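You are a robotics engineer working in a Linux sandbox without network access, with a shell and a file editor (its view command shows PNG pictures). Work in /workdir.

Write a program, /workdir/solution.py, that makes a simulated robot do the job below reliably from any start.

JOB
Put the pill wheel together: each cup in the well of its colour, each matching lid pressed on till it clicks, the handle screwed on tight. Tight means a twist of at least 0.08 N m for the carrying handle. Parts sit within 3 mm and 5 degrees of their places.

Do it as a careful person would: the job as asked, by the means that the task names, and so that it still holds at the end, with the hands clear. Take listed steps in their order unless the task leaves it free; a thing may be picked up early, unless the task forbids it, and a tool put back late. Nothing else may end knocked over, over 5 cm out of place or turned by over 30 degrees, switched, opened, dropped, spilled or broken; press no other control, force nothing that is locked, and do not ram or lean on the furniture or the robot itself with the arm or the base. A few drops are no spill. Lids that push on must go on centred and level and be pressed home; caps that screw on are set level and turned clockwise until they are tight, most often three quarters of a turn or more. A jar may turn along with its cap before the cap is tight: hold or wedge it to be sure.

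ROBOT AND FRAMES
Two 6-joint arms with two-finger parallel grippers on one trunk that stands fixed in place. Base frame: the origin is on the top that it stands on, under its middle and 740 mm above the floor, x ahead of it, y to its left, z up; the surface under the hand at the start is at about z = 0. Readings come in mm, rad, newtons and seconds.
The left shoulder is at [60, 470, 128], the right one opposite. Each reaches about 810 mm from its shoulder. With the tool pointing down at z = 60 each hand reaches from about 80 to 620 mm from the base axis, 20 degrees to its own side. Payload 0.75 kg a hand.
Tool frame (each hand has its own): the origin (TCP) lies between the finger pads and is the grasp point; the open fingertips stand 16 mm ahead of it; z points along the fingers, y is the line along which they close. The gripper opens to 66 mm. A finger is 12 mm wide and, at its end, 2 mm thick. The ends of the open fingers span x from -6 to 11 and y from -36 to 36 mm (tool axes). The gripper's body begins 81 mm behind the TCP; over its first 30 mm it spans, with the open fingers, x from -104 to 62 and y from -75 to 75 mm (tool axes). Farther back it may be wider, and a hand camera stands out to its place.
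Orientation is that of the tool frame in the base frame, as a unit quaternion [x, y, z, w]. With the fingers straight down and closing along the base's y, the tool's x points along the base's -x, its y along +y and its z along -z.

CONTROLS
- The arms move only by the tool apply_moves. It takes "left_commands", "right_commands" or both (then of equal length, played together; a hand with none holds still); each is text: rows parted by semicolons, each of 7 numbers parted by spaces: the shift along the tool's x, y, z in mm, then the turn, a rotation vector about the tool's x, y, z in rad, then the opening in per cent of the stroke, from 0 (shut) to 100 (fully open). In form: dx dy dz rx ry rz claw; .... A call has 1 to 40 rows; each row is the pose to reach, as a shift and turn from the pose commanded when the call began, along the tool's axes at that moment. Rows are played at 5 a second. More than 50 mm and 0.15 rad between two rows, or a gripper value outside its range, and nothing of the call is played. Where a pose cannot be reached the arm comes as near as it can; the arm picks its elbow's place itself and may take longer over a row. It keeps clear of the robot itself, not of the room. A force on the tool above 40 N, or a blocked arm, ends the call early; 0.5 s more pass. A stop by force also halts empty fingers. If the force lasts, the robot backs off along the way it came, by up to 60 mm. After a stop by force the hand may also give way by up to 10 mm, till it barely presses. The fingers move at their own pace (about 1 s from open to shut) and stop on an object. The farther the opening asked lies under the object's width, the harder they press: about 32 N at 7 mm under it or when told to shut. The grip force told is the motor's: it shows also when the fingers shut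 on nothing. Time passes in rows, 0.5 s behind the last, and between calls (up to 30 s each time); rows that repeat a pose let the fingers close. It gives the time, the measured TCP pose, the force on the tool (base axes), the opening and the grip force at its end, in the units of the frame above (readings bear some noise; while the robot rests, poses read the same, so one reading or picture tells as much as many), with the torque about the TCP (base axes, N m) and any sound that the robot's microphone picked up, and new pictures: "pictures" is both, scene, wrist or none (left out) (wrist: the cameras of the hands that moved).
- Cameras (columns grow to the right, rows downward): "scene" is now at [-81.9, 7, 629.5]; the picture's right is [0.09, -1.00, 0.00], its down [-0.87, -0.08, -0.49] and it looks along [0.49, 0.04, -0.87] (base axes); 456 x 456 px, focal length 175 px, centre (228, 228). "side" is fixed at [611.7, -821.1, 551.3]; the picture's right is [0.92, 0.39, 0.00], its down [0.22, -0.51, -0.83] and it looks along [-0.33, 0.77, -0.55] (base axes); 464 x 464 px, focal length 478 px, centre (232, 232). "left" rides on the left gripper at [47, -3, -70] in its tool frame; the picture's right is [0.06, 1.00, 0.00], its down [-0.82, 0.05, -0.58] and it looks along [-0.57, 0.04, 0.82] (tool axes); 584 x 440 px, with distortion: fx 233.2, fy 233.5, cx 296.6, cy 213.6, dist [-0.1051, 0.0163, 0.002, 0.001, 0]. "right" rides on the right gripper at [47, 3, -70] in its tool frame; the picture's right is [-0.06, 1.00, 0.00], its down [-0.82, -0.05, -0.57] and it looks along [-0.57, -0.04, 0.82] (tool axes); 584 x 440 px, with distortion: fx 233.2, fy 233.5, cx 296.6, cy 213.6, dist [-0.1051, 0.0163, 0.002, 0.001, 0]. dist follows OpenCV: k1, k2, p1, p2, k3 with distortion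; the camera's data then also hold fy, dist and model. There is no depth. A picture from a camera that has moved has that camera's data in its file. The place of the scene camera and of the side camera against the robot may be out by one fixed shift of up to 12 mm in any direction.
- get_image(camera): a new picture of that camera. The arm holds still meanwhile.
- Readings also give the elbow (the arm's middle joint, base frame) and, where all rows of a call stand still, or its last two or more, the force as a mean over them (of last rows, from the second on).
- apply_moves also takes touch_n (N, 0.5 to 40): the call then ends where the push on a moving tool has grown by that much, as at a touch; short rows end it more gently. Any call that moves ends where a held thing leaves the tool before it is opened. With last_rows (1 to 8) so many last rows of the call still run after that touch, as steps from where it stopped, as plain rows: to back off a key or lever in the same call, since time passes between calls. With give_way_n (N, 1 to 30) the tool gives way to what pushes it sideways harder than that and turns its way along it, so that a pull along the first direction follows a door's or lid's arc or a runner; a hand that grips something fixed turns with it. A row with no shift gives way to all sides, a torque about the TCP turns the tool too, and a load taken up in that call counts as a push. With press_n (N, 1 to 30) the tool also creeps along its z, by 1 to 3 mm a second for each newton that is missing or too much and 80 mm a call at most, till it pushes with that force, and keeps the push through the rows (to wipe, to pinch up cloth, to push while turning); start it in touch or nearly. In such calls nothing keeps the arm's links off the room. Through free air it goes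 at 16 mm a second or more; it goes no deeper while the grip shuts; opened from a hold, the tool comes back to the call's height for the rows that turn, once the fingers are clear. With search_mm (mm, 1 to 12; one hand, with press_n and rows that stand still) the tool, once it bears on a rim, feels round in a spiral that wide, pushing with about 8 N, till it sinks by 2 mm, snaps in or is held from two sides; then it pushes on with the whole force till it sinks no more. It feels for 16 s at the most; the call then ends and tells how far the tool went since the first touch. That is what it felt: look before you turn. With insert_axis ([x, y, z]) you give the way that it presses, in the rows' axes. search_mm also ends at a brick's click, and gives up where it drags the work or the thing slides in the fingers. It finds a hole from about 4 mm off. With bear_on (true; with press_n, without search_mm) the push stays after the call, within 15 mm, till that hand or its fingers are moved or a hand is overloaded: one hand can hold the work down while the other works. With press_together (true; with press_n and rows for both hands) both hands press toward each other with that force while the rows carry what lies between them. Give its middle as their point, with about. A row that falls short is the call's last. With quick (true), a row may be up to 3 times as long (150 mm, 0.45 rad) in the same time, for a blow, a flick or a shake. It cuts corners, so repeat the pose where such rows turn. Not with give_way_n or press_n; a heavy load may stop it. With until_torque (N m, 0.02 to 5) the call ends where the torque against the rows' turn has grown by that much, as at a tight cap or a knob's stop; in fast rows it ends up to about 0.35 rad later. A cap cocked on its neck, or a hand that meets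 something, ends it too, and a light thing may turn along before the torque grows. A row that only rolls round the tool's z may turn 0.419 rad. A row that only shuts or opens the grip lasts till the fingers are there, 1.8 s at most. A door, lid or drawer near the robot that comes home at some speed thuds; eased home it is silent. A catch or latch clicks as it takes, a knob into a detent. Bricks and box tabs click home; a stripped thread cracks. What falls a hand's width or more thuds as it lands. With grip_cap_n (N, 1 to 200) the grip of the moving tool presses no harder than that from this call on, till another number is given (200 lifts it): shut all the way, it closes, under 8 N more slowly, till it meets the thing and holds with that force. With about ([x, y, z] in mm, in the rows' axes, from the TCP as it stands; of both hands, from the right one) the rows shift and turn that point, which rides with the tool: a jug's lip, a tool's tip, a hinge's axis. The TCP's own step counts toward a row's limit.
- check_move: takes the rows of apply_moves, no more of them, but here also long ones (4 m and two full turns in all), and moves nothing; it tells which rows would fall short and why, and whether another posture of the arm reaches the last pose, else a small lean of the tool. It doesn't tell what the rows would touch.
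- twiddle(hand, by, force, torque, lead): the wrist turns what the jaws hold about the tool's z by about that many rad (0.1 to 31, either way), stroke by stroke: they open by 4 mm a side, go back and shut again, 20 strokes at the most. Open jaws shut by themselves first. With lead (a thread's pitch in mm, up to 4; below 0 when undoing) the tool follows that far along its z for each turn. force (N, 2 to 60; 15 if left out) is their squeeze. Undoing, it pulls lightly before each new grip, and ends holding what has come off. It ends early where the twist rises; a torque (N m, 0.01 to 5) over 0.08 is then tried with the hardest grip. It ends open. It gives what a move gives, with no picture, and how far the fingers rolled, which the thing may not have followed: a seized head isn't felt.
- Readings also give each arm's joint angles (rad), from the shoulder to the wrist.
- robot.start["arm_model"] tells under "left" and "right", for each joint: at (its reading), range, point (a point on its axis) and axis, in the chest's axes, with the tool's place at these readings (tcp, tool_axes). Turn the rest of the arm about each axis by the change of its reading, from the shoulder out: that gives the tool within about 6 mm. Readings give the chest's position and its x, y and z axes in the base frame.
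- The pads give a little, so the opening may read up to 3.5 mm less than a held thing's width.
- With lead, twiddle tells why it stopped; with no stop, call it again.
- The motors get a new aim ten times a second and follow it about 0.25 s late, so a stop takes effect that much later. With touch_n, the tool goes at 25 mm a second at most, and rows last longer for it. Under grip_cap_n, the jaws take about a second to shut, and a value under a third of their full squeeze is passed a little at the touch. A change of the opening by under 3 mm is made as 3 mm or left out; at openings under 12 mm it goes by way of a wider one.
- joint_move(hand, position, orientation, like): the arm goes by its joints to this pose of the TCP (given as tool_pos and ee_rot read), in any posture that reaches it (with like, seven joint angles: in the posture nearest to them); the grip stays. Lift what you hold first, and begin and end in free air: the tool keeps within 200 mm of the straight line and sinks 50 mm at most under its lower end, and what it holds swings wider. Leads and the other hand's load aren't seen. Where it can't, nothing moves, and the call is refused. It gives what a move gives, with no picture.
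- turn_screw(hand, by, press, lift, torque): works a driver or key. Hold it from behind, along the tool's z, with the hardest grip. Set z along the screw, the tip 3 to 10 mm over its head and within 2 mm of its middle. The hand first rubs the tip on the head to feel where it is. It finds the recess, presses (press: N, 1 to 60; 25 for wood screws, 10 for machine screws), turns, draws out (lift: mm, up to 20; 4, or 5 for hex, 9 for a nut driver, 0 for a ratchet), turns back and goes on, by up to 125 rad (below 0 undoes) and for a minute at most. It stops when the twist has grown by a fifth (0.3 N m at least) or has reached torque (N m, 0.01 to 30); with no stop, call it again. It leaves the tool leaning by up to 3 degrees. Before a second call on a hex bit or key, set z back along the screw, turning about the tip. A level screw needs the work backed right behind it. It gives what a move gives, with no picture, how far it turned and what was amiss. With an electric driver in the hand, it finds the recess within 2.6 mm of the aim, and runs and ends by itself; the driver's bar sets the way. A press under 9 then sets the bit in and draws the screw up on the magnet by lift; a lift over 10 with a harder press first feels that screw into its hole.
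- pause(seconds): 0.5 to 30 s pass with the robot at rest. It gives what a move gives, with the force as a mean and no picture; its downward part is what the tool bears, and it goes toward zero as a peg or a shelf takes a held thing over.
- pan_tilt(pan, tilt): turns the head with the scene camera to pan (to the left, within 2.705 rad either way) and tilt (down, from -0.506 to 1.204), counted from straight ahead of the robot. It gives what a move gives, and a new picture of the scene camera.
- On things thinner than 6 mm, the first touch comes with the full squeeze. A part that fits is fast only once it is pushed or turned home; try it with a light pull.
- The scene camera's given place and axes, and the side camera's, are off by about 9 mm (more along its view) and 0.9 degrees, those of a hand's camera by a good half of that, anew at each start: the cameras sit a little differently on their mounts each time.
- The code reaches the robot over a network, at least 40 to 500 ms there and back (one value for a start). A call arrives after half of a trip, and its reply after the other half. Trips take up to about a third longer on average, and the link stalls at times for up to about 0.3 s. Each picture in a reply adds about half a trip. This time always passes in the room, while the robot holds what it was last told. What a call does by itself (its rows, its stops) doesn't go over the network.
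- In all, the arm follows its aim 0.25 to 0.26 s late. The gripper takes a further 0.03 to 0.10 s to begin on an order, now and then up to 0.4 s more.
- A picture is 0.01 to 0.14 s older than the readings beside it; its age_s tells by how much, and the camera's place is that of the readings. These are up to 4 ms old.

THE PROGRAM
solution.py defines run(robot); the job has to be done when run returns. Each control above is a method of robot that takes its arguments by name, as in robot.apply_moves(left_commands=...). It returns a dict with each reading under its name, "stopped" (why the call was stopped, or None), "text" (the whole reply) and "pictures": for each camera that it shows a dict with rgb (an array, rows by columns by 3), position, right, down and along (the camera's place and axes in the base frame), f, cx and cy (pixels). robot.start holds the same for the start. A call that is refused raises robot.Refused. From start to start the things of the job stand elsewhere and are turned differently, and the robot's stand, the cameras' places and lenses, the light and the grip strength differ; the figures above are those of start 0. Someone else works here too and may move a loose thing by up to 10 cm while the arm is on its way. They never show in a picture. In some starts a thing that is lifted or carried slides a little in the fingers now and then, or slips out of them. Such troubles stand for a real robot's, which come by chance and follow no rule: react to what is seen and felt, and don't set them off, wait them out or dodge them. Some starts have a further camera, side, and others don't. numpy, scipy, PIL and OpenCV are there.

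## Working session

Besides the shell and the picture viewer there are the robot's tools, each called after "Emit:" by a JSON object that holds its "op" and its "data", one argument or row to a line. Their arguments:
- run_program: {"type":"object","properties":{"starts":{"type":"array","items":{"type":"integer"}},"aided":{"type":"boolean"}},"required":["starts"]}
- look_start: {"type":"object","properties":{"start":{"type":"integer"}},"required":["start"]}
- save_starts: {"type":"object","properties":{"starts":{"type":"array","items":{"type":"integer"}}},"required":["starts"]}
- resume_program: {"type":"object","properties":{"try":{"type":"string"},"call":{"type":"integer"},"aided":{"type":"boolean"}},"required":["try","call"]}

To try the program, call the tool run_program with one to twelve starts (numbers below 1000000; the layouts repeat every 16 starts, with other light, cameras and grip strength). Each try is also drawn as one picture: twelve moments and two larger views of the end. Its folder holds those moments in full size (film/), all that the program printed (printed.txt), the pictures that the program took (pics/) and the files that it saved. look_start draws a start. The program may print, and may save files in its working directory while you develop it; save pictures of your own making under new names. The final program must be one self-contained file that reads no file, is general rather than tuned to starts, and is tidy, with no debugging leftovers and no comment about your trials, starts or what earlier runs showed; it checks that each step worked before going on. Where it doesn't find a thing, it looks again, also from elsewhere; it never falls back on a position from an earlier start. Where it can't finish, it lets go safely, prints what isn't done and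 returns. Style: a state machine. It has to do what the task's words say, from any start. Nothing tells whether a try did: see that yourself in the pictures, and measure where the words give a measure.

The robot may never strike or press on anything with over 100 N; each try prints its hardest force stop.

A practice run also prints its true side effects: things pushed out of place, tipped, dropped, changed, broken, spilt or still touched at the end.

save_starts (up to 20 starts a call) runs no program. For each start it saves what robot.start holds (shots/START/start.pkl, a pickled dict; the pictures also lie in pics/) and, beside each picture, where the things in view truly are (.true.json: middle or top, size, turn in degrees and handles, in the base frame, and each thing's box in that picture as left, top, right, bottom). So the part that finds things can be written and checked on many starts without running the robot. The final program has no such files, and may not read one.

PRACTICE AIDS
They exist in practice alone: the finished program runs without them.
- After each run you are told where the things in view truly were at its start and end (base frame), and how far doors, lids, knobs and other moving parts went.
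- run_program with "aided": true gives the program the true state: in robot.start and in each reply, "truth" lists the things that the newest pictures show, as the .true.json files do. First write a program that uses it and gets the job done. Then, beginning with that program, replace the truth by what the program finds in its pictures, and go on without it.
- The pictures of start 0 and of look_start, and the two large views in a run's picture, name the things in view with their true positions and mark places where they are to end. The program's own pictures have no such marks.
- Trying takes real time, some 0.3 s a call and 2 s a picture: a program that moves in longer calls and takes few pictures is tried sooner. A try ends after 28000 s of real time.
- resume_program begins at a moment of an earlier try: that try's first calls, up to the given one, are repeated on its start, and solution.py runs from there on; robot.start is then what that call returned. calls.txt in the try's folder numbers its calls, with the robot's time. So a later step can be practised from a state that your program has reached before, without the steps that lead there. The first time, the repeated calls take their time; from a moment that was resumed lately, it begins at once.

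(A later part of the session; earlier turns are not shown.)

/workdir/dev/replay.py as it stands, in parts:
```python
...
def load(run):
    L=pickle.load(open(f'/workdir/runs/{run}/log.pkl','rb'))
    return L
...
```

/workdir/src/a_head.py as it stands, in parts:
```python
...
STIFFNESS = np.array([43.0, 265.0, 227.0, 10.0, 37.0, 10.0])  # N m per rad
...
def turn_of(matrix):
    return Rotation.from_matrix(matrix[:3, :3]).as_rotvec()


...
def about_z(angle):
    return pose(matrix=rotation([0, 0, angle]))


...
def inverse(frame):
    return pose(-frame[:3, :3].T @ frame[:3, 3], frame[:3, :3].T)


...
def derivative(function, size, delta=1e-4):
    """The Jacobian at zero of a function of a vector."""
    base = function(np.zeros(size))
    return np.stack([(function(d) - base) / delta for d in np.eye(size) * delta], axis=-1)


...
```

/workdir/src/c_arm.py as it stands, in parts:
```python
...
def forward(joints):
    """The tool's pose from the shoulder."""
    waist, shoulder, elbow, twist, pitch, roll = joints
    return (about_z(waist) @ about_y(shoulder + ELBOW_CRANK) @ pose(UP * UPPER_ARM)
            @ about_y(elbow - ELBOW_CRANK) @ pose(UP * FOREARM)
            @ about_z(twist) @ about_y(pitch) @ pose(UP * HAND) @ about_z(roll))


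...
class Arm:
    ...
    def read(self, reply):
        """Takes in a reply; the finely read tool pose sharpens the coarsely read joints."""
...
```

```bash
cd /workdir && cat > dev/an7.py <<'E'
import pickle, numpy as np
np.set_printoptions(precision=1,suppress=True,linewidth=200)
O=pickle.load(open('runs/007_start3/out.pkl','rb'))
prev=None; cur=None
for tag,n,aim,q,F in O:
    if tag[0]=='j':
        j=int(tag[1])
        if cur!=tag: print(); print(tag,end=': '); base=prev
        print('%.1f>%.1f'%((aim[j]-base[0][j])*1e3,(q[j]-base[1][j])*1e3),end=' ')
        last=(q-base[1])*1e3
    else:
        if cur and cur[0]=='j': print()
        print(tag,n,(q-aim)*1e3)
    cur=tag; prev=(aim,q)
E
python3 dev/an7.py
```

```text
go left [ 1.3  3.2 23.1 -0.1 -9.2 -0.3]
down left [ 0.8 41.8 12.6 -0.1 -4.3 -0.1]
hold left [ 0.8 41.8 12.6 -0.1 -4.3 -0.1]
down left [ 0.9 47.6  1.4 -0.1  1.8 -0.1]
down left [ 1.  46.6 -0.9 -0.3  4.4 -0.1]
down left [ 0.9 47.3 -2.2 -0.3  3.1 -0.1]
down left [ 0.9 48.5 -4.8 -0.1  3.5 -0.1]
down left [ 0.5 47.7  1.2 -0.2  2.  -0.2]

j0: 1.2>0.0 2.4>0.0 3.6>0.0 4.8>0.0 6.0>4.8 7.2>4.7 8.4>6.4 7.2>6.4 6.0>6.4 4.8>6.4 3.6>6.3 2.4>5.8 1.2>5.8 0.0>5.8 
j2: 3.0>13.4 6.0>9.0 9.0>9.0 12.0>12.2 15.0>12.2 18.0>26.6 21.0>28.1 24.0>30.0 21.0>30.0 18.0>28.4 15.0>22.8 12.0>22.8 9.0>16.9 6.0>16.5 3.0>12.9 0.0>2.4 
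j3: 3.0>0.0 6.0>7.0 9.0>7.2 12.0>7.2 15.0>12.2 18.0>12.1 21.0>17.0 18.0>17.0 15.0>15.9 12.0>15.9 9.0>15.9 6.0>6.9 3.0>6.9 0.0>6.9 
j4: 2.5>0.0 5.0>-3.6 7.5>1.0 10.0>0.2 12.5>-2.6 15.0>4.5 17.5>4.5 20.0>2.7 17.5>2.7 15.0>7.7 12.5>7.7 10.0>7.7 7.5>-2.9 5.0>1.9 2.5>1.9 0.0>-1.3 
park left [-1.5 22.4  2.5  0.1  7.2  2.9]
go right [-1.3  3.6 24.9  1.8 -7.   1.8]
down right [-0.8 28.6 -0.7  1.7  4.2  2.1]
hold right [-0.8 28.6 -0.7  1.7  4.2  2.1]
down right [-0.9 30.9 -0.8  2.1  4.7  0.6]
down right [-0.3 32.   1.2  1.5  3.5  0.3]
down right [-0.4 32.6  4.   1.7  3.   0.2]
down right [-0.4 32.9  2.1  1.4  2.9  0.2]
down right [-0.3 31.7 -0.4  1.9  5.8  0.3]

j0: 1.2>-0.0 2.4>-0.0 3.6>1.8 4.8>2.4 6.0>2.9 7.2>2.9 8.4>5.5 7.2>5.5 6.0>5.5 4.8>5.6 3.6>3.7 2.4>3.7 1.2>3.7 0.0>3.8 
j2: 3.0>-0.2 6.0>8.6 9.0>12.3 12.0>12.2 15.0>12.1 18.0>15.1 21.0>15.1 24.0>18.9 21.0>18.9 18.0>17.2 15.0>17.1 12.0>15.4 9.0>11.6 6.0>12.2 3.0>12.2 0.0>12.2 
j3: 3.0>0.3 6.0>1.7 9.0>1.8 12.0>9.5 15.0>9.5 18.0>17.4 21.0>17.4 18.0>17.2 15.0>17.3 12.0>9.1 9.0>9.1 6.0>9.1 3.0>2.8 -0.0>2.8 
j4: 2.5>0.0 5.0>0.0 7.5>6.9 10.0>6.9 12.5>8.8 15.0>8.8 17.5>7.1 20.0>17.6 17.5>16.1 15.0>16.0 12.5>16.0 10.0>12.9 7.5>12.9 5.0>11.9 2.5>0.0 0.0>0.0 
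park right [ 2.8 26.2 -4.  -3.3 -1.  -1.8]
go left [ 1.3  1.7  9.4  0.2  3.2 -2.9]
down left [ 0.  -0.1  1.8  0.4  4.7 -2.1]
hold left [ 0.  -0.1  1.8  0.4  4.7 -2.1]
down left [ 0.4  3.3 -3.7  0.1  7.7 -0.5]
down left [ 1.2  0.9 -1.7 -0.1  7.1 -0.3]
down left [ 1.  -0.3 -2.8 -0.2  9.  -0.3]
down left [ 1.4 -1.3 -1.5 -0.2  9.  -0.2]
down left [ 1.  -1.8 -0.5 -0.4  9.7 -0.3]

j0: 1.2>-0.0 2.4>-0.2 3.6>-0.2 4.8>-0.2 6.0>2.3 7.2>2.1 8.4>2.1 7.2>2.2 6.0>2.1 4.8>2.1 3.6>2.2 2.4>2.2 1.2>1.9 0.0>1.9 
j2: 3.0>1.3 6.0>1.3 9.0>6.2 12.0>11.6 15.0>17.3 18.0>17.1 21.0>17.1 24.0>25.2 21.0>25.3 18.0>25.3 15.0>25.7 12.0>25.5 9.0>19.3 6.0>14.9 3.0>14.9 0.0>9.4 
j3: 3.0>-0.2 6.0>-0.2 9.0>7.2 12.0>7.0 15.0>14.3 18.0>14.3 21.0>14.3 18.0>14.3 15.0>14.3 12.0>14.3 9.0>13.7 6.0>5.4 3.0>5.3 0.0>-2.0 
j4: 2.5>-0.1 5.0>-0.1 7.5>-0.1 10.0>7.5 12.5>10.5 15.0>10.5 17.5>10.5 20.0>10.5 17.5>10.5 15.0>10.5 12.5>10.5 10.0>10.7 7.5>9.0 5.0>9.0 2.5>9.0 0.0>2.2 
park left [-6.8 23.2 15.1  1.6 -4.7 -0.2]
```

```bash
cd /workdir && cat > dev/an8.py <<'E'
import pickle, numpy as np, sys
exec(open('src/a_head.py').read()+open('src/b_vision.py').read()+open('src/c_arm.py').read())
sys.path.insert(0,'dev'); from replay import *
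np.set_printoptions(precision=1,suppress=True,linewidth=200,formatter={'float':'{:6.1f}'.format})
O=pickle.load(open('runs/007_start3/out.pkl','rb')); L=[r for n,k,r in load('007_start3') if n=='apply_moves']
print(len(O),len(L))
prev=None; cur=None
for i,((tag,n,aim,q,F),r) in enumerate(zip(O,L)):
    if i>=69 and i<138: continue
    if tag!=cur and prev: base=prev; print()
    if prev:
        R=about_z(-q[0])[:3,:3]
        def fk(d):
            T=forward(q+d); return np.r_[T[:3,3]/1000,turn_of(T@inverse(forward(q)))]
        tau=-derivative(fk,6).T@np.r_[r.get(n+'_mean force',F),r[n+'_torque']]
        print(tag,'cmd',((aim-base[0])*1e3)[[0,1,2,3,4]],'q',((q-base[1])*1e3)[:5],'xyz cmd',R@(forward(aim)-forward(base[0]))[:3,3],'got',R@(forward(q)-forward(base[1]))[:3,3],'tau/kp',(tau/STIFFNESS*1e3)[:5])
    cur=tag; prev=(aim,q)
E
python3 dev/an8.py
```

```text
207 207

down cmd [   0.0  -60.4  215.0   -0.0 -154.5] q [  -0.4  -21.9  204.4    0.0 -149.7] xyz cmd [  -0.0    0.0  -30.0] got [   0.2   -0.2  -47.9] tau/kp [   3.0    2.6    9.6    5.9   55.2]

hold cmd [   0.0    0.0    0.0    0.0    0.0] q [   0.0    0.0    0.0    0.0    0.0] xyz cmd [   0.0    0.0    0.0] got [   0.0    0.0    0.0] tau/kp [  -0.7    2.4    8.7   -2.7   49.5]

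down cmd [   0.0   -9.0   49.9   -0.0  -41.0] q [   0.0   -3.1   38.7    0.0  -34.8] xyz cmd [   0.0   -0.0  -10.0] got [   0.2    0.0   -9.8] tau/kp [  -2.7    3.5    9.9   -0.0   51.9]
down cmd [   0.0  -14.8   94.0   -0.0  -79.2] q [   0.2  -10.0   80.5   -0.2  -70.5] xyz cmd [   0.0    0.0  -20.0] got [  -0.4    0.1  -18.6] tau/kp [  -8.0    4.0    9.8  -10.8   46.9]
down cmd [   0.0  -15.7  102.3   -0.0  -86.6] q [   0.1  -10.1   87.5   -0.2  -79.1] xyz cmd [   0.0    0.0  -22.0] got [   0.0   -0.0  -20.6] tau/kp [   2.4    2.4    8.6    3.2   45.8]
down cmd [   0.0  -16.5  110.3   -0.0  -93.9] q [   0.1   -9.7   92.9   -0.0  -86.0] xyz cmd [   0.0    0.0  -24.0] got [   0.4    0.0  -22.5] tau/kp [  -5.0    3.5   10.1   -5.3   50.6]
down cmd [   0.0  -17.1  118.2   -0.0 -101.1] q [  -0.3  -11.2  106.8   -0.1  -94.7] xyz cmd [   0.0   -0.0  -26.0] got [  -0.6   -0.2  -25.8] tau/kp [  -7.2    1.8    8.6   -4.3   46.8]

j0 cmd [   1.2    0.0    0.0    0.0    0.0] q [   0.0    0.0    0.0    0.0    0.0] xyz cmd [  -0.0    0.6   -0.0] got [   0.0    0.0    0.0] tau/kp [   2.5   -2.3   -0.0    5.3    9.5]
j0 cmd [   2.4    0.0    0.0    0.0    0.0] q [   0.0    0.0    0.0    0.0    0.0] xyz cmd [  -0.0    1.3    0.0] got [   0.0    0.0    0.0] tau/kp [  -0.9    2.9    7.2   -0.1   33.4]
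j0 cmd [   3.6    0.0    0.0    0.0    0.0] q [   0.0    0.0    0.0    0.0    0.0] xyz cmd [  -0.0    1.9    0.0] got [   0.0    0.0    0.0] tau/kp [  -9.4    1.9    7.7  -12.5   41.0]
j0 cmd [   4.8    0.0    0.0    0.0    0.0] q [   0.0    0.0    0.0    0.0    0.0] xyz cmd [  -0.0    2.6    0.0] got [   0.0    0.0    0.0] tau/kp [  -0.2    0.4    3.3    0.9   19.8]
j0 cmd [   6.0    0.0    0.0    0.0    0.0] q [   4.8   -1.1    1.6   -1.6   -0.0] xyz cmd [   0.0    3.2    0.0] got [  -0.3    2.2    0.2] tau/kp [   6.4   -0.0    2.9   10.5   19.5]
j0 cmd [   7.2    0.0    0.0    0.0    0.0] q [   4.7   -1.1    1.4   -1.6   -0.2] xyz cmd [   0.0    3.9    0.0] got [  -0.2    2.2    0.2] tau/kp [  -2.0   -0.1    1.7  -10.5   12.0]
j0 cmd [   8.4    0.0    0.0    0.0    0.0] q [   6.4   -0.8    1.3   -1.6   -0.4] xyz cmd [   0.0    4.5    0.0] got [  -0.1    3.1    0.1] tau/kp [   2.3    1.2    7.3    5.6   42.6]
j0 cmd [   7.2    0.0    0.0    0.0    0.0] q [   6.4   -0.8    1.3   -1.6   -0.4] xyz cmd [   0.0    3.9    0.0] got [  -0.1    3.1    0.1] tau/kp [  -5.5   -2.7   -1.5   -8.9    3.0]
j0 cmd [   6.0    0.0    0.0    0.0    0.0] q [   6.4   -0.8    1.3   -1.6   -0.4] xyz cmd [   0.0    3.2    0.0] got [  -0.1    3.1    0.1] tau/kp [   6.2   -0.7    3.4    7.1   24.9]
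j0 cmd [   4.8    0.0    0.0    0.0    0.0] q [   6.4   -0.8    1.3   -1.6   -0.4] xyz cmd [   0.0    2.6    0.0] got [  -0.1    3.1    0.1] tau/kp [   5.7   -2.2    1.6    8.6   19.6]
j0 cmd [   3.6    0.0    0.0    0.0    0.0] q [   6.3   -0.8    1.3   -1.5   -0.4] xyz cmd [   0.0    1.9    0.0] got [  -0.1    3.1    0.1] tau/kp [  -7.3   -2.3    0.0  -15.2    9.9]
j0 cmd [   2.4    0.0    0.0    0.0    0.0] q [   5.8   -0.9    1.4   -1.8   -0.4] xyz cmd [   0.0    1.3    0.0] got [  -0.2    2.8    0.1] tau/kp [  -2.2    1.9    6.7   -6.0   36.0]
j0 cmd [   1.2    0.0    0.0    0.0    0.0] q [   5.8   -1.0    1.2   -3.1   -0.2] xyz cmd [   0.0    0.6   -0.0] got [  -0.2    2.5    0.2] tau/kp [ -12.3    1.5    6.7  -24.4   37.7]
j0 cmd [   0.0    0.0    0.0    0.0    0.0] q [   5.8   -1.0    1.2   -3.1   -0.2] xyz cmd [   0.0    0.0    0.0] got [  -0.2    2.5    0.2] tau/kp [   8.8    0.9    5.2   10.7   29.7]

j2 cmd [   0.0    0.0    3.0    0.0    0.0] q [  -1.5   -5.5   13.4    0.4   -6.5] xyz cmd [  -0.6    0.0   -0.9] got [  -1.2   -0.7   -1.0] tau/kp [  -6.2    0.4    6.3  -11.4   38.4]
j2 cmd [   0.0    0.0    6.0    0.0    0.0] q [  -2.9   -5.8    9.0    0.3    1.0] xyz cmd [  -1.1    0.0   -1.8] got [  -1.9   -1.5    0.5] tau/kp [   8.5   -0.9   -0.6   16.3    0.1]
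j2 cmd [   0.0    0.0    9.0    0.0    0.0] q [  -2.9   -5.8    9.0    0.3    1.0] xyz cmd [  -1.7    0.0   -2.7] got [  -1.9   -1.5    0.5] tau/kp [   5.8    2.1    8.3   10.1   44.1]
j2 cmd [   0.0    0.0   12.0    0.0    0.0] q [  -2.8   -5.5   12.2   -0.1   -1.8] xyz cmd [  -2.2    0.0   -3.6] got [  -2.0   -1.5   -0.6] tau/kp [ -12.9    2.5    7.7  -17.6   37.2]
j2 cmd [   0.0    0.0   15.0    0.0    0.0] q [  -2.8   -5.5   12.2   -0.1   -1.8] xyz cmd [  -2.8    0.0   -4.5] got [  -2.0   -1.5   -0.6] tau/kp [  -8.5    2.4    7.0  -12.8   34.2]
j2 cmd [   0.0    0.0   18.0    0.0    0.0] q [  -4.4   -5.6   26.6    0.3   -7.9] xyz cmd [  -3.3    0.0   -5.4] got [  -3.6   -2.3   -4.8] tau/kp [ -10.4    1.8    4.1  -17.9   20.6]
j2 cmd [   0.0    0.0   21.0    0.0    0.0] q [  -4.3   -6.0   28.1    0.3   -8.3] xyz cmd [  -3.9    0.0   -6.3] got [  -3.9   -2.2   -5.0] tau/kp [   1.1    3.5    9.6    3.2   48.2]
j2 cmd [   0.0    0.0   24.0    0.0    0.0] q [  -4.6   -5.2   30.0    0.9   -8.6] xyz cmd [  -4.5    0.0   -7.1] got [  -4.2   -2.3   -5.9] tau/kp [  -6.1    1.9    7.7   -5.7   42.0]
j2 cmd [   0.0    0.0   21.0    0.0    0.0] q [  -4.6   -5.2   30.0    0.9   -8.6] xyz cmd [  -3.9    0.0   -6.3] got [  -4.2   -2.3   -5.9] tau/kp [   3.1    2.1    8.6    3.0   48.4]
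j2 cmd [   0.0    0.0   18.0    0.0    0.0] q [  -4.4   -5.9   28.4    0.8   -1.2] xyz cmd [  -3.3    0.0   -5.4] got [  -5.3   -2.2   -5.0] tau/kp [ -10.6   -5.5   -5.4  -13.1  -10.2]
j2 cmd [   0.0    0.0   15.0    0.0    0.0] q [  -4.0   -6.2   22.8    1.9   -0.8] xyz cmd [  -2.8    0.0   -4.5] got [  -4.3   -1.8   -3.2] tau/kp [  -2.9   -5.0   -4.4   -3.6   -5.9]
j2 cmd [   0.0    0.0   12.0    0.0    0.0] q [  -4.0   -6.2   22.8    1.9   -0.8] xyz cmd [  -2.2    0.0   -3.6] got [  -4.3   -1.8   -3.2] tau/kp [  -1.4   -3.5   -3.4    4.5   -5.1]
j2 cmd [   0.0    0.0    9.0    0.0    0.0] q [  -4.9   -5.7   16.9    1.9   -1.1] xyz cmd [  -1.7    0.0   -2.7] got [  -3.0   -2.3   -1.8] tau/kp [  -6.3   -4.3   -3.2   -8.3   -1.6]
j2 cmd [   0.0    0.0    6.0    0.0    0.0] q [  -5.0   -6.2   16.5    1.9   -0.2] xyz cmd [  -1.1    0.0   -1.8] got [  -3.1   -2.3   -1.4] tau/kp [   9.3   -3.7   -3.7   18.5   -6.4]
j2 cmd [   0.0    0.0    3.0    0.0    0.0] q [  -5.0   -5.9   12.9    3.1    0.2] xyz cmd [  -0.6    0.0   -0.9] got [  -2.5   -2.1   -0.5] tau/kp [  -2.2   -2.8   -4.2    0.8  -14.9]
j2 cmd [   0.0    0.0    0.0    0.0    0.0] q [  -5.1   -5.8    2.4    3.3    3.6] xyz cmd [   0.0    0.0    0.0] got [  -1.1   -2.1    2.5] tau/kp [ -11.1   -4.2   -4.8  -16.6  -12.0]

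j3 cmd [   0.0    0.0    0.0    3.0    0.0] q [   0.1    0.1   -0.8    0.0    1.1] xyz cmd [   0.0    0.6    0.0] got [  -0.1    0.1    0.2] tau/kp [   2.7   -3.6   -4.5    7.3  -13.5]
j3 cmd [   0.0    0.0    0.0    6.0    0.0] q [  -0.2   -0.0   -1.3    7.0    0.7] xyz cmd [   0.0    1.2    0.0] got [   0.1    1.3    0.4] tau/kp [  12.8   -1.0    3.7   22.1   27.1]
j3 cmd [   0.0    0.0    0.0    9.0    0.0] q [  -0.2    0.3   -1.7    7.2   -0.1] xyz cmd [   0.0    1.8    0.0] got [   0.3    1.3    0.3] tau/kp [  -8.5    0.1    3.6  -10.6   21.9]
j3 cmd [   0.0    0.0    0.0   12.0    0.0] q [  -0.2    0.3   -1.7    7.2   -0.1] xyz cmd [   0.0    2.4    0.0] got [   0.3    1.3    0.3] tau/kp [   7.1   -0.1    3.6   17.0   23.6]
j3 cmd [   0.0    0.0    0.0   15.0    0.0] q [  -0.0   -0.1    0.2   12.2   -3.6] xyz cmd [   0.0    3.0    0.0] got [   0.7    2.4   -0.0] tau/kp [   4.8    2.0    8.4   10.0   44.8]
j3 cmd [   0.0    0.0    0.0   18.0    0.0] q [  -0.1   -0.2    3.0   12.1   -5.0] xyz cmd [   0.0    3.6    0.0] got [   0.4    2.4   -0.8] tau/kp [  -2.8    2.2    5.6    0.4   26.8]
j3 cmd [   0.0    0.0    0.0   21.0    0.0] q [  -0.1   -0.2    3.1   17.0   -4.9] xyz cmd [   0.0    4.2    0.0] got [   0.4    3.3   -0.8] tau/kp [   4.1    2.7    7.9    7.8   39.3]
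j3 cmd [   0.0    0.0    0.0   18.0    0.0] q [  -0.1   -0.2    3.1   17.0   -4.9] xyz cmd [   0.0    3.6    0.0] got [   0.4    3.3   -0.8] tau/kp [  -0.9    3.4    7.3    0.7   32.0]
j3 cmd [   0.0    0.0    0.0   15.0    0.0] q [  -0.3   -0.1    6.9   15.9   -7.2] xyz cmd [   0.0    3.0    0.0] got [   0.1    3.0   -2.0] tau/kp [   5.6    2.1    8.5    5.1   44.0]
j3 cmd [   0.0    0.0    0.0   12.0    0.0] q [  -0.3    0.2    7.0   15.9   -7.3] xyz cmd [   0.0    2.4    0.0] got [   0.1    3.0   -2.2] tau/kp [  -2.0    0.8    4.3   -8.8   23.8]
j3 cmd [   0.0    0.0    0.0    9.0    0.0] q [  -0.3    0.2    7.0   15.9   -7.3] xyz cmd [   0.0    1.8    0.0] got [   0.1    3.0   -2.2] tau/kp [  -9.5    0.6    3.4  -21.6   19.1]
j3 cmd [   0.0    0.0    0.0    6.0    0.0] q [   0.1   -0.3    2.6    6.9   -0.5] xyz cmd [   0.0    1.2    0.0] got [  -0.4    1.4   -0.6] tau/kp [   5.7   -3.7   -3.7    5.3   -6.4]
j3 cmd [   0.0    0.0    0.0    3.0    0.0] q [   0.1   -0.4    2.5    6.9   -0.4] xyz cmd [   0.0    0.6    0.0] got [  -0.4    1.4   -0.5] tau/kp [  -3.2   -1.4    1.4   -8.5   15.5]
j3 cmd [   0.0    0.0    0.0    0.0    0.0] q [  -0.3   -0.2    0.7    6.9   -0.4] xyz cmd [   0.0    0.0    0.0] got [  -0.1    1.2   -0.1] tau/kp [   1.9   -1.4   -0.5    1.6    1.6]

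j4 cmd [   0.0    0.0    0.0    0.0    2.5] q [  -0.0    0.0    0.0    0.0    0.0] xyz cmd [  -0.5    0.0    0.0] got [  -0.0   -0.0   -0.0] tau/kp [   1.4    0.5    4.0    3.9   22.5]
j4 cmd [   0.0    0.0    0.0    0.0    5.0] q [   0.3   -0.4    4.2   -9.0   -3.6] xyz cmd [  -1.0    0.0    0.0] got [  -0.1   -1.7   -1.0] tau/kp [  -1.3   -0.1    2.9   -4.3   20.3]
j4 cmd [   0.0    0.0    0.0    0.0    7.5] q [   0.1    0.1    2.9   -9.0    1.0] xyz cmd [  -1.5    0.0    0.0] got [  -0.8   -1.7   -0.9] tau/kp [   5.6    1.8    6.3   10.1   33.1]
j4 cmd [   0.0    0.0    0.0    0.0   10.0] q [  -0.1    0.6    7.4   -9.1    0.2] xyz cmd [  -2.0    0.0    0.0] got [  -1.5   -1.9   -2.5] tau/kp [  -1.0    4.9   10.2    0.4   43.9]
j4 cmd [   0.0    0.0    0.0    0.0   12.5] q [   0.2   -4.3   15.0   -9.0   -2.6] xyz cmd [  -2.5    0.0    0.0] got [  -2.4   -1.7   -2.0] tau/kp [   3.7    2.1    8.9    8.4   47.1]
j4 cmd [   0.0    0.0    0.0    0.0   15.0] q [  -0.4   -4.5   14.9   -8.9    4.5] xyz cmd [  -3.0    0.0    0.0] got [  -3.8   -2.0   -1.9] tau/kp [   9.6   -3.8   -4.2   14.8   -9.4]
j4 cmd [   0.0    0.0    0.0    0.0   17.5] q [  -0.4   -4.5   14.9   -8.9    4.5] xyz cmd [  -3.5    0.0    0.0] got [  -3.8   -2.0   -1.9] tau/kp [  -3.2   -3.7   -4.4   -6.6  -10.6]
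j4 cmd [   0.0    0.0    0.0    0.0   20.0] q [  -0.3   -5.6   18.2   -8.9    2.7] xyz cmd [  -4.0    0.0    0.0] got [  -4.1   -1.9   -2.2] tau/kp [  -3.6    2.3    8.9   -3.3   46.1]
j4 cmd [   0.0    0.0    0.0    0.0   17.5] q [  -0.3   -5.6   18.2   -8.9    2.7] xyz cmd [  -3.5    0.0    0.0] got [  -4.1   -1.9   -2.2] tau/kp [  -6.5   -3.7   -3.5  -11.1   -5.2]
j4 cmd [   0.0    0.0    0.0    0.0   15.0] q [  -0.1   -5.3    6.4   -9.1    7.7] xyz cmd [  -3.0    0.0    0.0] got [  -2.7   -1.9    1.1] tau/kp [   8.8   -3.7   -3.1   18.2   -4.0]
j4 cmd [   0.0    0.0    0.0    0.0   12.5] q [  -0.1   -5.3    6.4   -9.1    7.7] xyz cmd [  -2.5    0.0    0.0] got [  -2.7   -1.9    1.1] tau/kp [  -5.6   -2.6   -2.5   -8.4   -5.0]
j4 cmd [   0.0    0.0    0.0    0.0   10.0] q [  -0.1   -5.3    6.4   -9.1    7.7] xyz cmd [  -2.0    0.0    0.0] got [  -2.7   -1.9    1.1] tau/kp [ -13.9   -3.9   -2.9  -21.8   -1.6]
j4 cmd [   0.0    0.0    0.0    0.0    7.5] q [   0.4   -5.3    7.7   -8.9   -2.9] xyz cmd [  -1.5    0.0    0.0] got [  -0.8   -1.5    0.6] tau/kp [   6.7   -2.3    1.1    9.4   18.3]
j4 cmd [   0.0    0.0    0.0    0.0    5.0] q [   0.1   -5.3    3.7   -9.0    1.9] xyz cmd [  -1.0    0.0    0.0] got [  -1.0   -1.7    1.8] tau/kp [   5.6   -4.6   -5.9    9.6  -17.2]
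j4 cmd [   0.0    0.0    0.0    0.0    2.5] q [   0.1   -5.3    3.7   -9.0    1.9] xyz cmd [  -0.5    0.0    0.0] got [  -1.0   -1.7    1.8] tau/kp [  -1.5   -3.6   -5.0   -2.5  -15.5]
j4 cmd [   0.0    0.0    0.0    0.0    0.0] q [   0.2   -5.4    4.2  -10.1   -1.3] xyz cmd [   0.0    0.0    0.0] got [  -0.5   -1.9    1.6] tau/kp [   5.2   -0.7    1.6    5.6   11.9]

park cmd [ 900.0 -1008.4  992.9   -0.0 -126.2] q [ 897.4 -1021.4  985.7    3.4 -122.8] xyz cmd [ -40.6  422.9  121.7] got [ -37.9  420.4  136.0] tau/kp [   0.2    0.7    6.5    4.9   19.5]

go cmd [-900.0  212.0    0.5    0.0  -71.0] q [-897.1  191.3    7.5    0.1  -74.9] xyz cmd [ 145.9 -231.8  -65.7] got [ 142.1 -231.8  -61.4] tau/kp [ -10.1    1.3   -0.3  -31.2  -11.6]

down cmd [   0.0   18.7   80.9    0.0  -99.6] q [  -1.3   17.0   73.2    0.2  -98.2] xyz cmd [   0.0    0.0  -30.0] got [   1.4   -0.4  -27.2] tau/kp [   6.0    2.2    2.6   16.7   -1.1]

hold cmd [   0.0    0.0    0.0    0.0    0.0] q [   0.0    0.0    0.0    0.0    0.0] xyz cmd [   0.0    0.0    0.0] got [   0.0    0.0    0.0] tau/kp [  -0.2    2.1    2.4   -3.5   -1.9]

down cmd [   0.0    8.4   24.9    0.0  -33.3] q [   0.3   11.8   19.5   -0.4  -30.3] xyz cmd [  -0.0    0.0  -10.0] got [   1.0    0.0   -9.5] tau/kp [  -4.0    2.6    4.8  -12.9    6.0]
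down cmd [   0.0   17.9   48.8    0.0  -66.7] q [   1.2   18.9   45.3   -0.5  -64.3] xyz cmd [  -0.0   -0.0  -20.0] got [   0.5    0.3  -19.3] tau/kp [   1.6    2.4    4.0    5.2    3.9]
down cmd [   0.0   19.9   53.4    0.0  -73.4] q [   1.0   19.7   48.9   -0.6  -69.1] xyz cmd [  -0.0   -0.0  -22.0] got [   0.4    0.2  -20.6] tau/kp [   4.5    2.9    3.5   14.3   -0.4]
down cmd [   0.0   22.0   58.1   -0.0  -80.1] q [   1.4   20.8   54.8   -0.6  -75.7] xyz cmd [  -0.0    0.0  -24.0] got [   0.0    0.3  -22.7] tau/kp [  -6.9    1.8    2.5  -14.2   -0.2]
down cmd [   0.0   24.1   62.6    0.0  -86.8] q [   0.9   22.4   60.4   -0.9  -81.8] xyz cmd [   0.0    0.0  -26.0] got [  -0.4    0.1  -24.8] tau/kp [   0.7    2.0    2.6    4.3   -0.7]

j0 cmd [   1.2    0.0    0.0    0.0    0.0] q [  -0.0    2.5   -0.1    0.2   -0.2] xyz cmd [   0.0    0.4    0.0] got [   0.1    0.0   -0.8] tau/kp [   1.0    1.5    0.7    0.3   -7.6]
j0 cmd [   2.4    0.0    0.0    0.0    0.0] q [  -0.2    4.5    0.6    0.2   -2.3] xyz cmd [  -0.0    0.8    0.0] got [   0.3   -0.0   -1.6] tau/kp [   2.0    1.5    1.2    1.1   -3.5]
j0 cmd [   3.6    0.0    0.0    0.0    0.0] q [  -0.2    4.5    0.6    0.2   -2.3] xyz cmd [  -0.0    1.2    0.0] got [   0.3   -0.0   -1.6] tau/kp [  -0.5    2.0    3.6   -4.8    3.4]
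j0 cmd [   4.8    0.0    0.0    0.0    0.0] q [  -0.2    4.5    0.6    0.2   -2.3] xyz cmd [  -0.0    1.6    0.0] got [   0.3   -0.0   -1.6] tau/kp [   6.1    1.3    1.1   16.0   -3.0]
j0 cmd [   6.0    0.0    0.0    0.0    0.0] q [   2.3    4.7    4.6    0.4   -8.0] xyz cmd [   0.0    2.0    0.0] got [   0.3    0.8   -2.9] tau/kp [   1.4    2.4    2.6    3.8   -1.3]
j0 cmd [   7.2    0.0    0.0    0.0    0.0] q [   2.1    4.7    4.6    0.6   -8.0] xyz cmd [  -0.0    2.4    0.0] got [   0.3    0.8   -2.9] tau/kp [   6.5    0.8    2.6   18.0    4.6]
j0 cmd [   8.4    0.0    0.0    0.0    0.0] q [   2.1    4.7    4.6    0.6   -8.0] xyz cmd [  -0.0    2.8    0.0] got [   0.3    0.8   -2.9] tau/kp [   5.2    0.4    2.0   17.7    3.6]
j0 cmd [   7.2    0.0    0.0    0.0    0.0] q [   2.2    4.6    4.5    0.5   -8.6] xyz cmd [  -0.0    2.4    0.0] got [   0.4    0.8   -2.8] tau/kp [  -1.3    1.6    2.0    3.3   -1.7]
j0 cmd [   6.0    0.0    0.0    0.0    0.0] q [   2.1    4.7    4.5    0.9   -8.5] xyz cmd [   0.0    2.0    0.0] got [   0.4    0.8   -2.8] tau/kp [  -4.1    1.8    3.8   -7.5    5.3]
j0 cmd [   4.8    0.0    0.0    0.0    0.0] q [   2.1    4.7    4.5    0.9   -8.5] xyz cmd [   0.0    1.6    0.0] got [   0.4    0.8   -2.8] tau/kp [  11.2    1.8    2.4   28.3   -1.1]
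j0 cmd [   3.6    0.0    0.0    0.0    0.0] q [   2.2    4.7    4.5    0.7   -8.5] xyz cmd [   0.0    1.2    0.0] got [   0.4    0.9   -2.8] tau/kp [   6.0    1.6    3.3   20.1    3.6]
j0 cmd [   2.4    0.0    0.0    0.0    0.0] q [   2.2    4.7    4.5    0.7   -8.5] xyz cmd [   0.0    0.8    0.0] got [   0.4    0.9   -2.8] tau/kp [  -2.0    1.2    1.7   -4.1    0.2]
j0 cmd [   1.2    0.0    0.0    0.0    0.0] q [   1.9    4.5    4.6   -1.6   -8.5] xyz cmd [   0.0    0.4    0.0] got [   0.3    0.3   -2.8] tau/kp [  -2.0    1.3    0.9  -13.3   -2.0]
j0 cmd [   0.0    0.0    0.0    0.0    0.0] q [   1.9    4.5    4.6   -1.6   -8.5] xyz cmd [   0.0    0.0    0.0] got [   0.3    0.3   -2.8] tau/kp [  -1.8    1.9    1.9   -7.5   -1.4]

j2 cmd [   0.0    0.0    3.0    0.0    0.0] q [   0.3   -0.1    1.3   -0.1   -0.2] xyz cmd [  -0.9    0.0   -0.9] got [  -0.4    0.1   -0.3] tau/kp [  -1.2    1.1    2.0   -4.8    2.1]
j2 cmd [   0.0    0.0    6.0    0.0    0.0] q [   0.3   -0.1    1.3   -0.1   -0.2] xyz cmd [  -1.8    0.0   -1.7] got [  -0.4    0.1   -0.3] tau/kp [  -2.6    1.3    1.2   -6.6    1.5]
j2 cmd [   0.0    0.0    9.0    0.0    0.0] q [   0.2    0.3    6.2   -0.1   -0.1] xyz cmd [  -2.7    0.0   -2.5] got [  -1.8    0.0   -1.8] tau/kp [  -2.1    1.5    3.2   -8.2    6.4]
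j2 cmd [   0.0    0.0   12.0    0.0    0.0] q [  -0.0    0.4   11.6   -0.2   -0.3] xyz cmd [  -3.6    0.0   -3.4] got [  -3.4   -0.0   -3.4] tau/kp [  -1.9   -0.2    1.4   -7.7    3.4]
j2 cmd [   0.0    0.0   15.0    0.0    0.0] q [  -0.0    0.3   17.3   -0.0   -4.3] xyz cmd [  -4.5    0.0   -4.2] got [  -4.3   -0.0   -4.9] tau/kp [  -9.9    2.3    4.3  -25.0    5.5]
j2 cmd [   0.0    0.0   18.0    0.0    0.0] q [   0.5    0.4   17.1    0.3    2.0] xyz cmd [  -5.4    0.0   -5.1] got [  -5.5    0.2   -4.9] tau/kp [ -12.0    0.5   -0.4  -32.1   -1.4]
j2 cmd [   0.0    0.0   21.0    0.0    0.0] q [  -0.9    0.6   17.1    0.3    1.8] xyz cmd [  -6.3    0.0   -5.9] got [  -5.5   -0.2   -5.0] tau/kp [  -3.7    0.4    2.3   -7.2    5.3]
j2 cmd [   0.0    0.0   24.0    0.0    0.0] q [  -0.9    0.6   25.2   -0.2   -1.3] xyz cmd [  -7.2    0.0   -6.7] got [  -7.4   -0.3   -7.2] tau/kp [   5.2    1.9    4.1   12.5    6.6]
j2 cmd [   0.0    0.0   21.0    0.0    0.0] q [  -1.0    0.5   25.3   -0.2   -1.3] xyz cmd [  -6.3    0.0   -5.9] got [  -7.4   -0.4   -7.2] tau/kp [  -1.1    0.5    2.1   -1.2    4.6]
j2 cmd [   0.0    0.0   18.0    0.0    0.0] q [  -1.0    0.5   25.3   -0.2   -1.3] xyz cmd [  -5.4    0.0   -5.1] got [  -7.4   -0.4   -7.2] tau/kp [  -0.7   -0.2   -2.4   -4.0   -7.0]
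j2 cmd [   0.0    0.0   15.0    0.0    0.0] q [  -1.2    0.3   25.7    0.2    0.4] xyz cmd [  -4.5    0.0   -4.2] got [  -7.9   -0.4   -7.2] tau/kp [  -2.4   -1.1   -6.0   -6.4  -16.9]
j2 cmd [   0.0    0.0   12.0    0.0    0.0] q [  -3.1    0.4   25.5    2.2   -2.9] xyz cmd [  -3.6   -0.0   -3.4] got [  -7.1   -0.6   -7.2] tau/kp [  -2.2   -1.5   -2.6   -2.8   -7.1]
j2 cmd [   0.0    0.0    9.0    0.0    0.0] q [  -3.7    0.1   19.3    2.0   -2.5] xyz cmd [  -2.7   -0.0   -2.5] got [  -5.3   -0.8   -5.4] tau/kp [  -4.2   -0.6   -4.8   -5.0  -14.3]
j2 cmd [   0.0    0.0    6.0    0.0    0.0] q [  -3.6    0.2   14.9    2.3    0.1] xyz cmd [  -1.8   -0.0   -1.7] got [  -4.5   -0.7   -4.2] tau/kp [  -0.5   -1.9   -6.0    2.9  -13.5]
j2 cmd [   0.0    0.0    3.0    0.0    0.0] q [  -3.8    0.2   14.9    2.1    0.1] xyz cmd [  -0.9   -0.0   -0.9] got [  -4.5   -0.9   -4.2] tau/kp [   0.6    0.4   -2.0   -1.9  -11.1]
j2 cmd [   0.0    0.0    0.0    0.0    0.0] q [  -3.8    0.5    9.4    2.1   -0.1] xyz cmd [   0.0    0.0    0.0] got [  -2.8   -0.9   -2.8] tau/kp [   3.1   -1.4   -5.5    5.0  -14.7]

j3 cmd [   0.0    0.0    0.0    3.0    0.0] q [   0.4   -0.5   -1.5   -0.2   -0.2] xyz cmd [  -0.0    0.6    0.0] got [   0.5    0.1    0.6] tau/kp [   4.9   -0.9   -3.8   13.0   -9.7]
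j3 cmd [   0.0    0.0    0.0    6.0    0.0] q [   0.4   -0.5   -1.5   -0.2   -0.2] xyz cmd [   0.0    1.1    0.0] got [   0.5    0.1    0.6] tau/kp [  -1.9    0.2   -3.0   -5.3  -12.7]
j3 cmd [   0.0    0.0    0.0    9.0    0.0] q [   0.6   -0.7   -1.2    7.2   -0.2] xyz cmd [   0.0    1.7    0.0] got [   0.4    1.6    0.6] tau/kp [  -1.9    0.3   -1.4   -3.1  -10.0]
j3 cmd [   0.0    0.0    0.0   12.0    0.0] q [   0.8   -0.7   -1.2    7.0   -0.2] xyz cmd [   0.0    2.3    0.0] got [   0.4    1.6    0.6] tau/kp [   5.7   -1.4   -3.1   15.8   -9.4]
j3 cmd [   0.0    0.0    0.0   15.0    0.0] q [   0.5   -1.0   -1.9   14.3   -0.5] xyz cmd [   0.0    2.8    0.0] got [   0.7    2.9    0.9] tau/kp [  -2.7    1.0   -2.1   -3.1  -15.0]
j3 cmd [   0.0    0.0    0.0   18.0    0.0] q [   0.5   -1.0   -1.9   14.3   -0.5] xyz cmd [   0.0    3.4    0.0] got [   0.7    2.9    0.9] tau/kp [   2.8   -0.3   -2.6   12.7  -11.9]
j3 cmd [   0.0    0.0    0.0   21.0    0.0] q [   0.5   -1.0   -1.9   14.3   -0.5] xyz cmd [   0.0    4.0    0.0] got [   0.7    2.9    0.9] tau/kp [   4.2   -1.2   -3.7   14.1  -14.1]
j3 cmd [   0.0    0.0    0.0   18.0    0.0] q [   0.5   -1.0   -1.9   14.3   -0.5] xyz cmd [   0.0    3.4    0.0] got [   0.7    2.9    0.9] tau/kp [   2.7    0.6   -1.6   10.1  -10.9]
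j3 cmd [   0.0    0.0    0.0   15.0    0.0] q [   0.5   -1.0   -1.9   14.3   -0.5] xyz cmd [   0.0    2.8    0.0] got [   0.7    2.9    0.9] tau/kp [  -3.0   -0.9   -2.2   -2.0   -8.0]
j3 cmd [   0.0    0.0    0.0   12.0    0.0] q [   0.5   -1.0   -1.9   14.3   -0.5] xyz cmd [   0.0    2.3    0.0] got [   0.7    2.9    0.9] tau/kp [   5.9    1.6    2.0   19.1   -1.0]
j3 cmd [   0.0    0.0    0.0    9.0    0.0] q [   0.5   -0.9   -1.9   13.7   -3.0] xyz cmd [   0.0    1.7    0.0] got [   1.2    2.7    0.8] tau/kp [  -3.3    0.3    1.0   -5.2   -0.1]
j3 cmd [   0.0    0.0    0.0    6.0    0.0] q [   0.6   -0.5   -1.5    5.4   -3.4] xyz cmd [   0.0    1.1    0.0] got [   1.1    1.2    0.6] tau/kp [  -3.3   -1.7   -4.1  -10.0   -7.9]
j3 cmd [   0.0    0.0    0.0    3.0    0.0] q [   0.9   -0.3   -1.9    5.3   -2.1] xyz cmd [   0.0    0.6    0.0] got [   1.0    1.3    0.6] tau/kp [   0.7    0.3   -0.0    5.7   -1.0]
j3 cmd [   0.0    0.0    0.0    0.0    0.0] q [   0.3   -0.5   -1.9   -2.0   -1.7] xyz cmd [   0.0    0.0    0.0] got [   0.9   -0.3    0.7] tau/kp [   0.9   -0.2   -2.0   -0.5   -7.9]

j4 cmd [   0.0    0.0    0.0    0.0    2.5] q [   0.4   -0.1    0.0   -0.9   -0.1] xyz cmd [  -0.5   -0.0    0.0] got [   0.0   -0.0    0.0] tau/kp [   0.5   -1.6   -4.7    5.9  -11.6]
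j4 cmd [   0.0    0.0    0.0    0.0    5.0] q [   0.4   -0.1    0.0   -0.9   -0.1] xyz cmd [  -1.0   -0.0    0.0] got [   0.0   -0.0    0.0] tau/kp [  -0.1    0.2    0.8   -0.5    3.8]
j4 cmd [   0.0    0.0    0.0    0.0    7.5] q [   0.4   -0.1    0.0   -0.9   -0.1] xyz cmd [  -1.5   -0.0    0.0] got [   0.0   -0.0    0.0] tau/kp [   3.9    0.4    0.2   15.8    0.9]
j4 cmd [   0.0    0.0    0.0    0.0   10.0] q [   0.6   -0.2    0.4    4.2    7.5] xyz cmd [  -2.0    0.0    0.0] got [  -1.6    1.0   -0.0] tau/kp [  -1.3   -1.4   -3.3    4.1   -4.9]
j4 cmd [   0.0    0.0    0.0    0.0   12.5] q [   0.2    0.1    0.5    2.1   10.5] xyz cmd [  -2.5   -0.0    0.0] got [  -2.2    0.5   -0.1] tau/kp [   1.5   -0.2   -3.2    0.9   -8.7]
j4 cmd [   0.0    0.0    0.0    0.0   15.0] q [   0.2    0.1    0.5    2.1   10.5] xyz cmd [  -3.0   -0.0    0.0] got [  -2.2    0.5   -0.1] tau/kp [   0.9    0.1   -2.7    0.4   -9.2]
j4 cmd [   0.0    0.0    0.0    0.0   17.5] q [   0.2    0.1    0.5    2.1   10.5] xyz cmd [  -3.5   -0.0    0.0] got [  -2.2    0.5   -0.1] tau/kp [   3.8   -0.9   -1.7    9.5   -1.7]
j4 cmd [   0.0    0.0    0.0    0.0   20.0] q [   0.2    0.1    0.5    2.1   10.5] xyz cmd [  -4.0   -0.0    0.0] got [  -2.2    0.5   -0.1] tau/kp [   0.8    1.7   -0.6   -0.1   -7.3]
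j4 cmd [   0.0    0.0    0.0    0.0   17.5] q [   0.2    0.1    0.5    2.1   10.5] xyz cmd [  -3.5   -0.0    0.0] got [  -2.2    0.5   -0.1] tau/kp [  -1.1   -1.4   -1.8   -3.9    0.7]
j4 cmd [   0.0    0.0    0.0    0.0   15.0] q [   0.2    0.1    0.5    2.1   10.5] xyz cmd [  -3.0   -0.0    0.0] got [  -2.2    0.5   -0.1] tau/kp [  -1.7   -0.4   -1.8   -2.9   -2.7]
j4 cmd [   0.0    0.0    0.0    0.0   12.5] q [   0.4    0.1    0.5    1.9   10.5] xyz cmd [  -2.5   -0.0    0.0] got [  -2.2    0.5   -0.1] tau/kp [  10.0   -1.8   -5.1   24.7   -9.9]
j4 cmd [   0.0    0.0    0.0    0.0   10.0] q [   0.5    0.9   -0.1    2.0   10.7] xyz cmd [  -2.0   -0.0    0.0] got [  -2.1    0.6   -0.2] tau/kp [  -4.6   -0.8   -6.2  -18.4  -19.3]
j4 cmd [   0.0    0.0    0.0    0.0    7.5] q [   0.9    1.0   -0.2    0.3    9.0] xyz cmd [  -1.5    0.0    0.0] got [  -1.7    0.3   -0.2] tau/kp [  -1.5    1.5    0.3   -9.5   -8.2]
j4 cmd [   0.0    0.0    0.0    0.0    5.0] q [   0.9    1.0   -0.2    0.3    9.0] xyz cmd [  -1.0    0.0    0.0] got [  -1.7    0.3   -0.2] tau/kp [   4.4   -0.5   -2.8    4.4  -11.7]
j4 cmd [   0.0    0.0    0.0    0.0    2.5] q [   0.9    1.0   -0.2    0.3    9.0] xyz cmd [  -0.5    0.0    0.0] got [  -1.7    0.3   -0.2] tau/kp [   0.3   -1.7   -5.0    1.2  -15.4]
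j4 cmd [   0.0    0.0    0.0    0.0    0.0] q [  -0.9    1.0    0.1    4.0    2.2] xyz cmd [   0.0    0.0    0.0] got [  -0.4    0.5   -0.3] tau/kp [  -4.2   -0.6   -2.9   -8.4  -11.6]

park cmd [ 900.0 -254.9 -144.1   -0.0  257.4] q [ 894.7 -235.5 -140.6   -0.5  251.2] xyz cmd [  88.8  259.1  121.7] got [  92.3  254.5  114.6] tau/kp [  -1.4   -2.0   -2.9    0.1    0.8]
```

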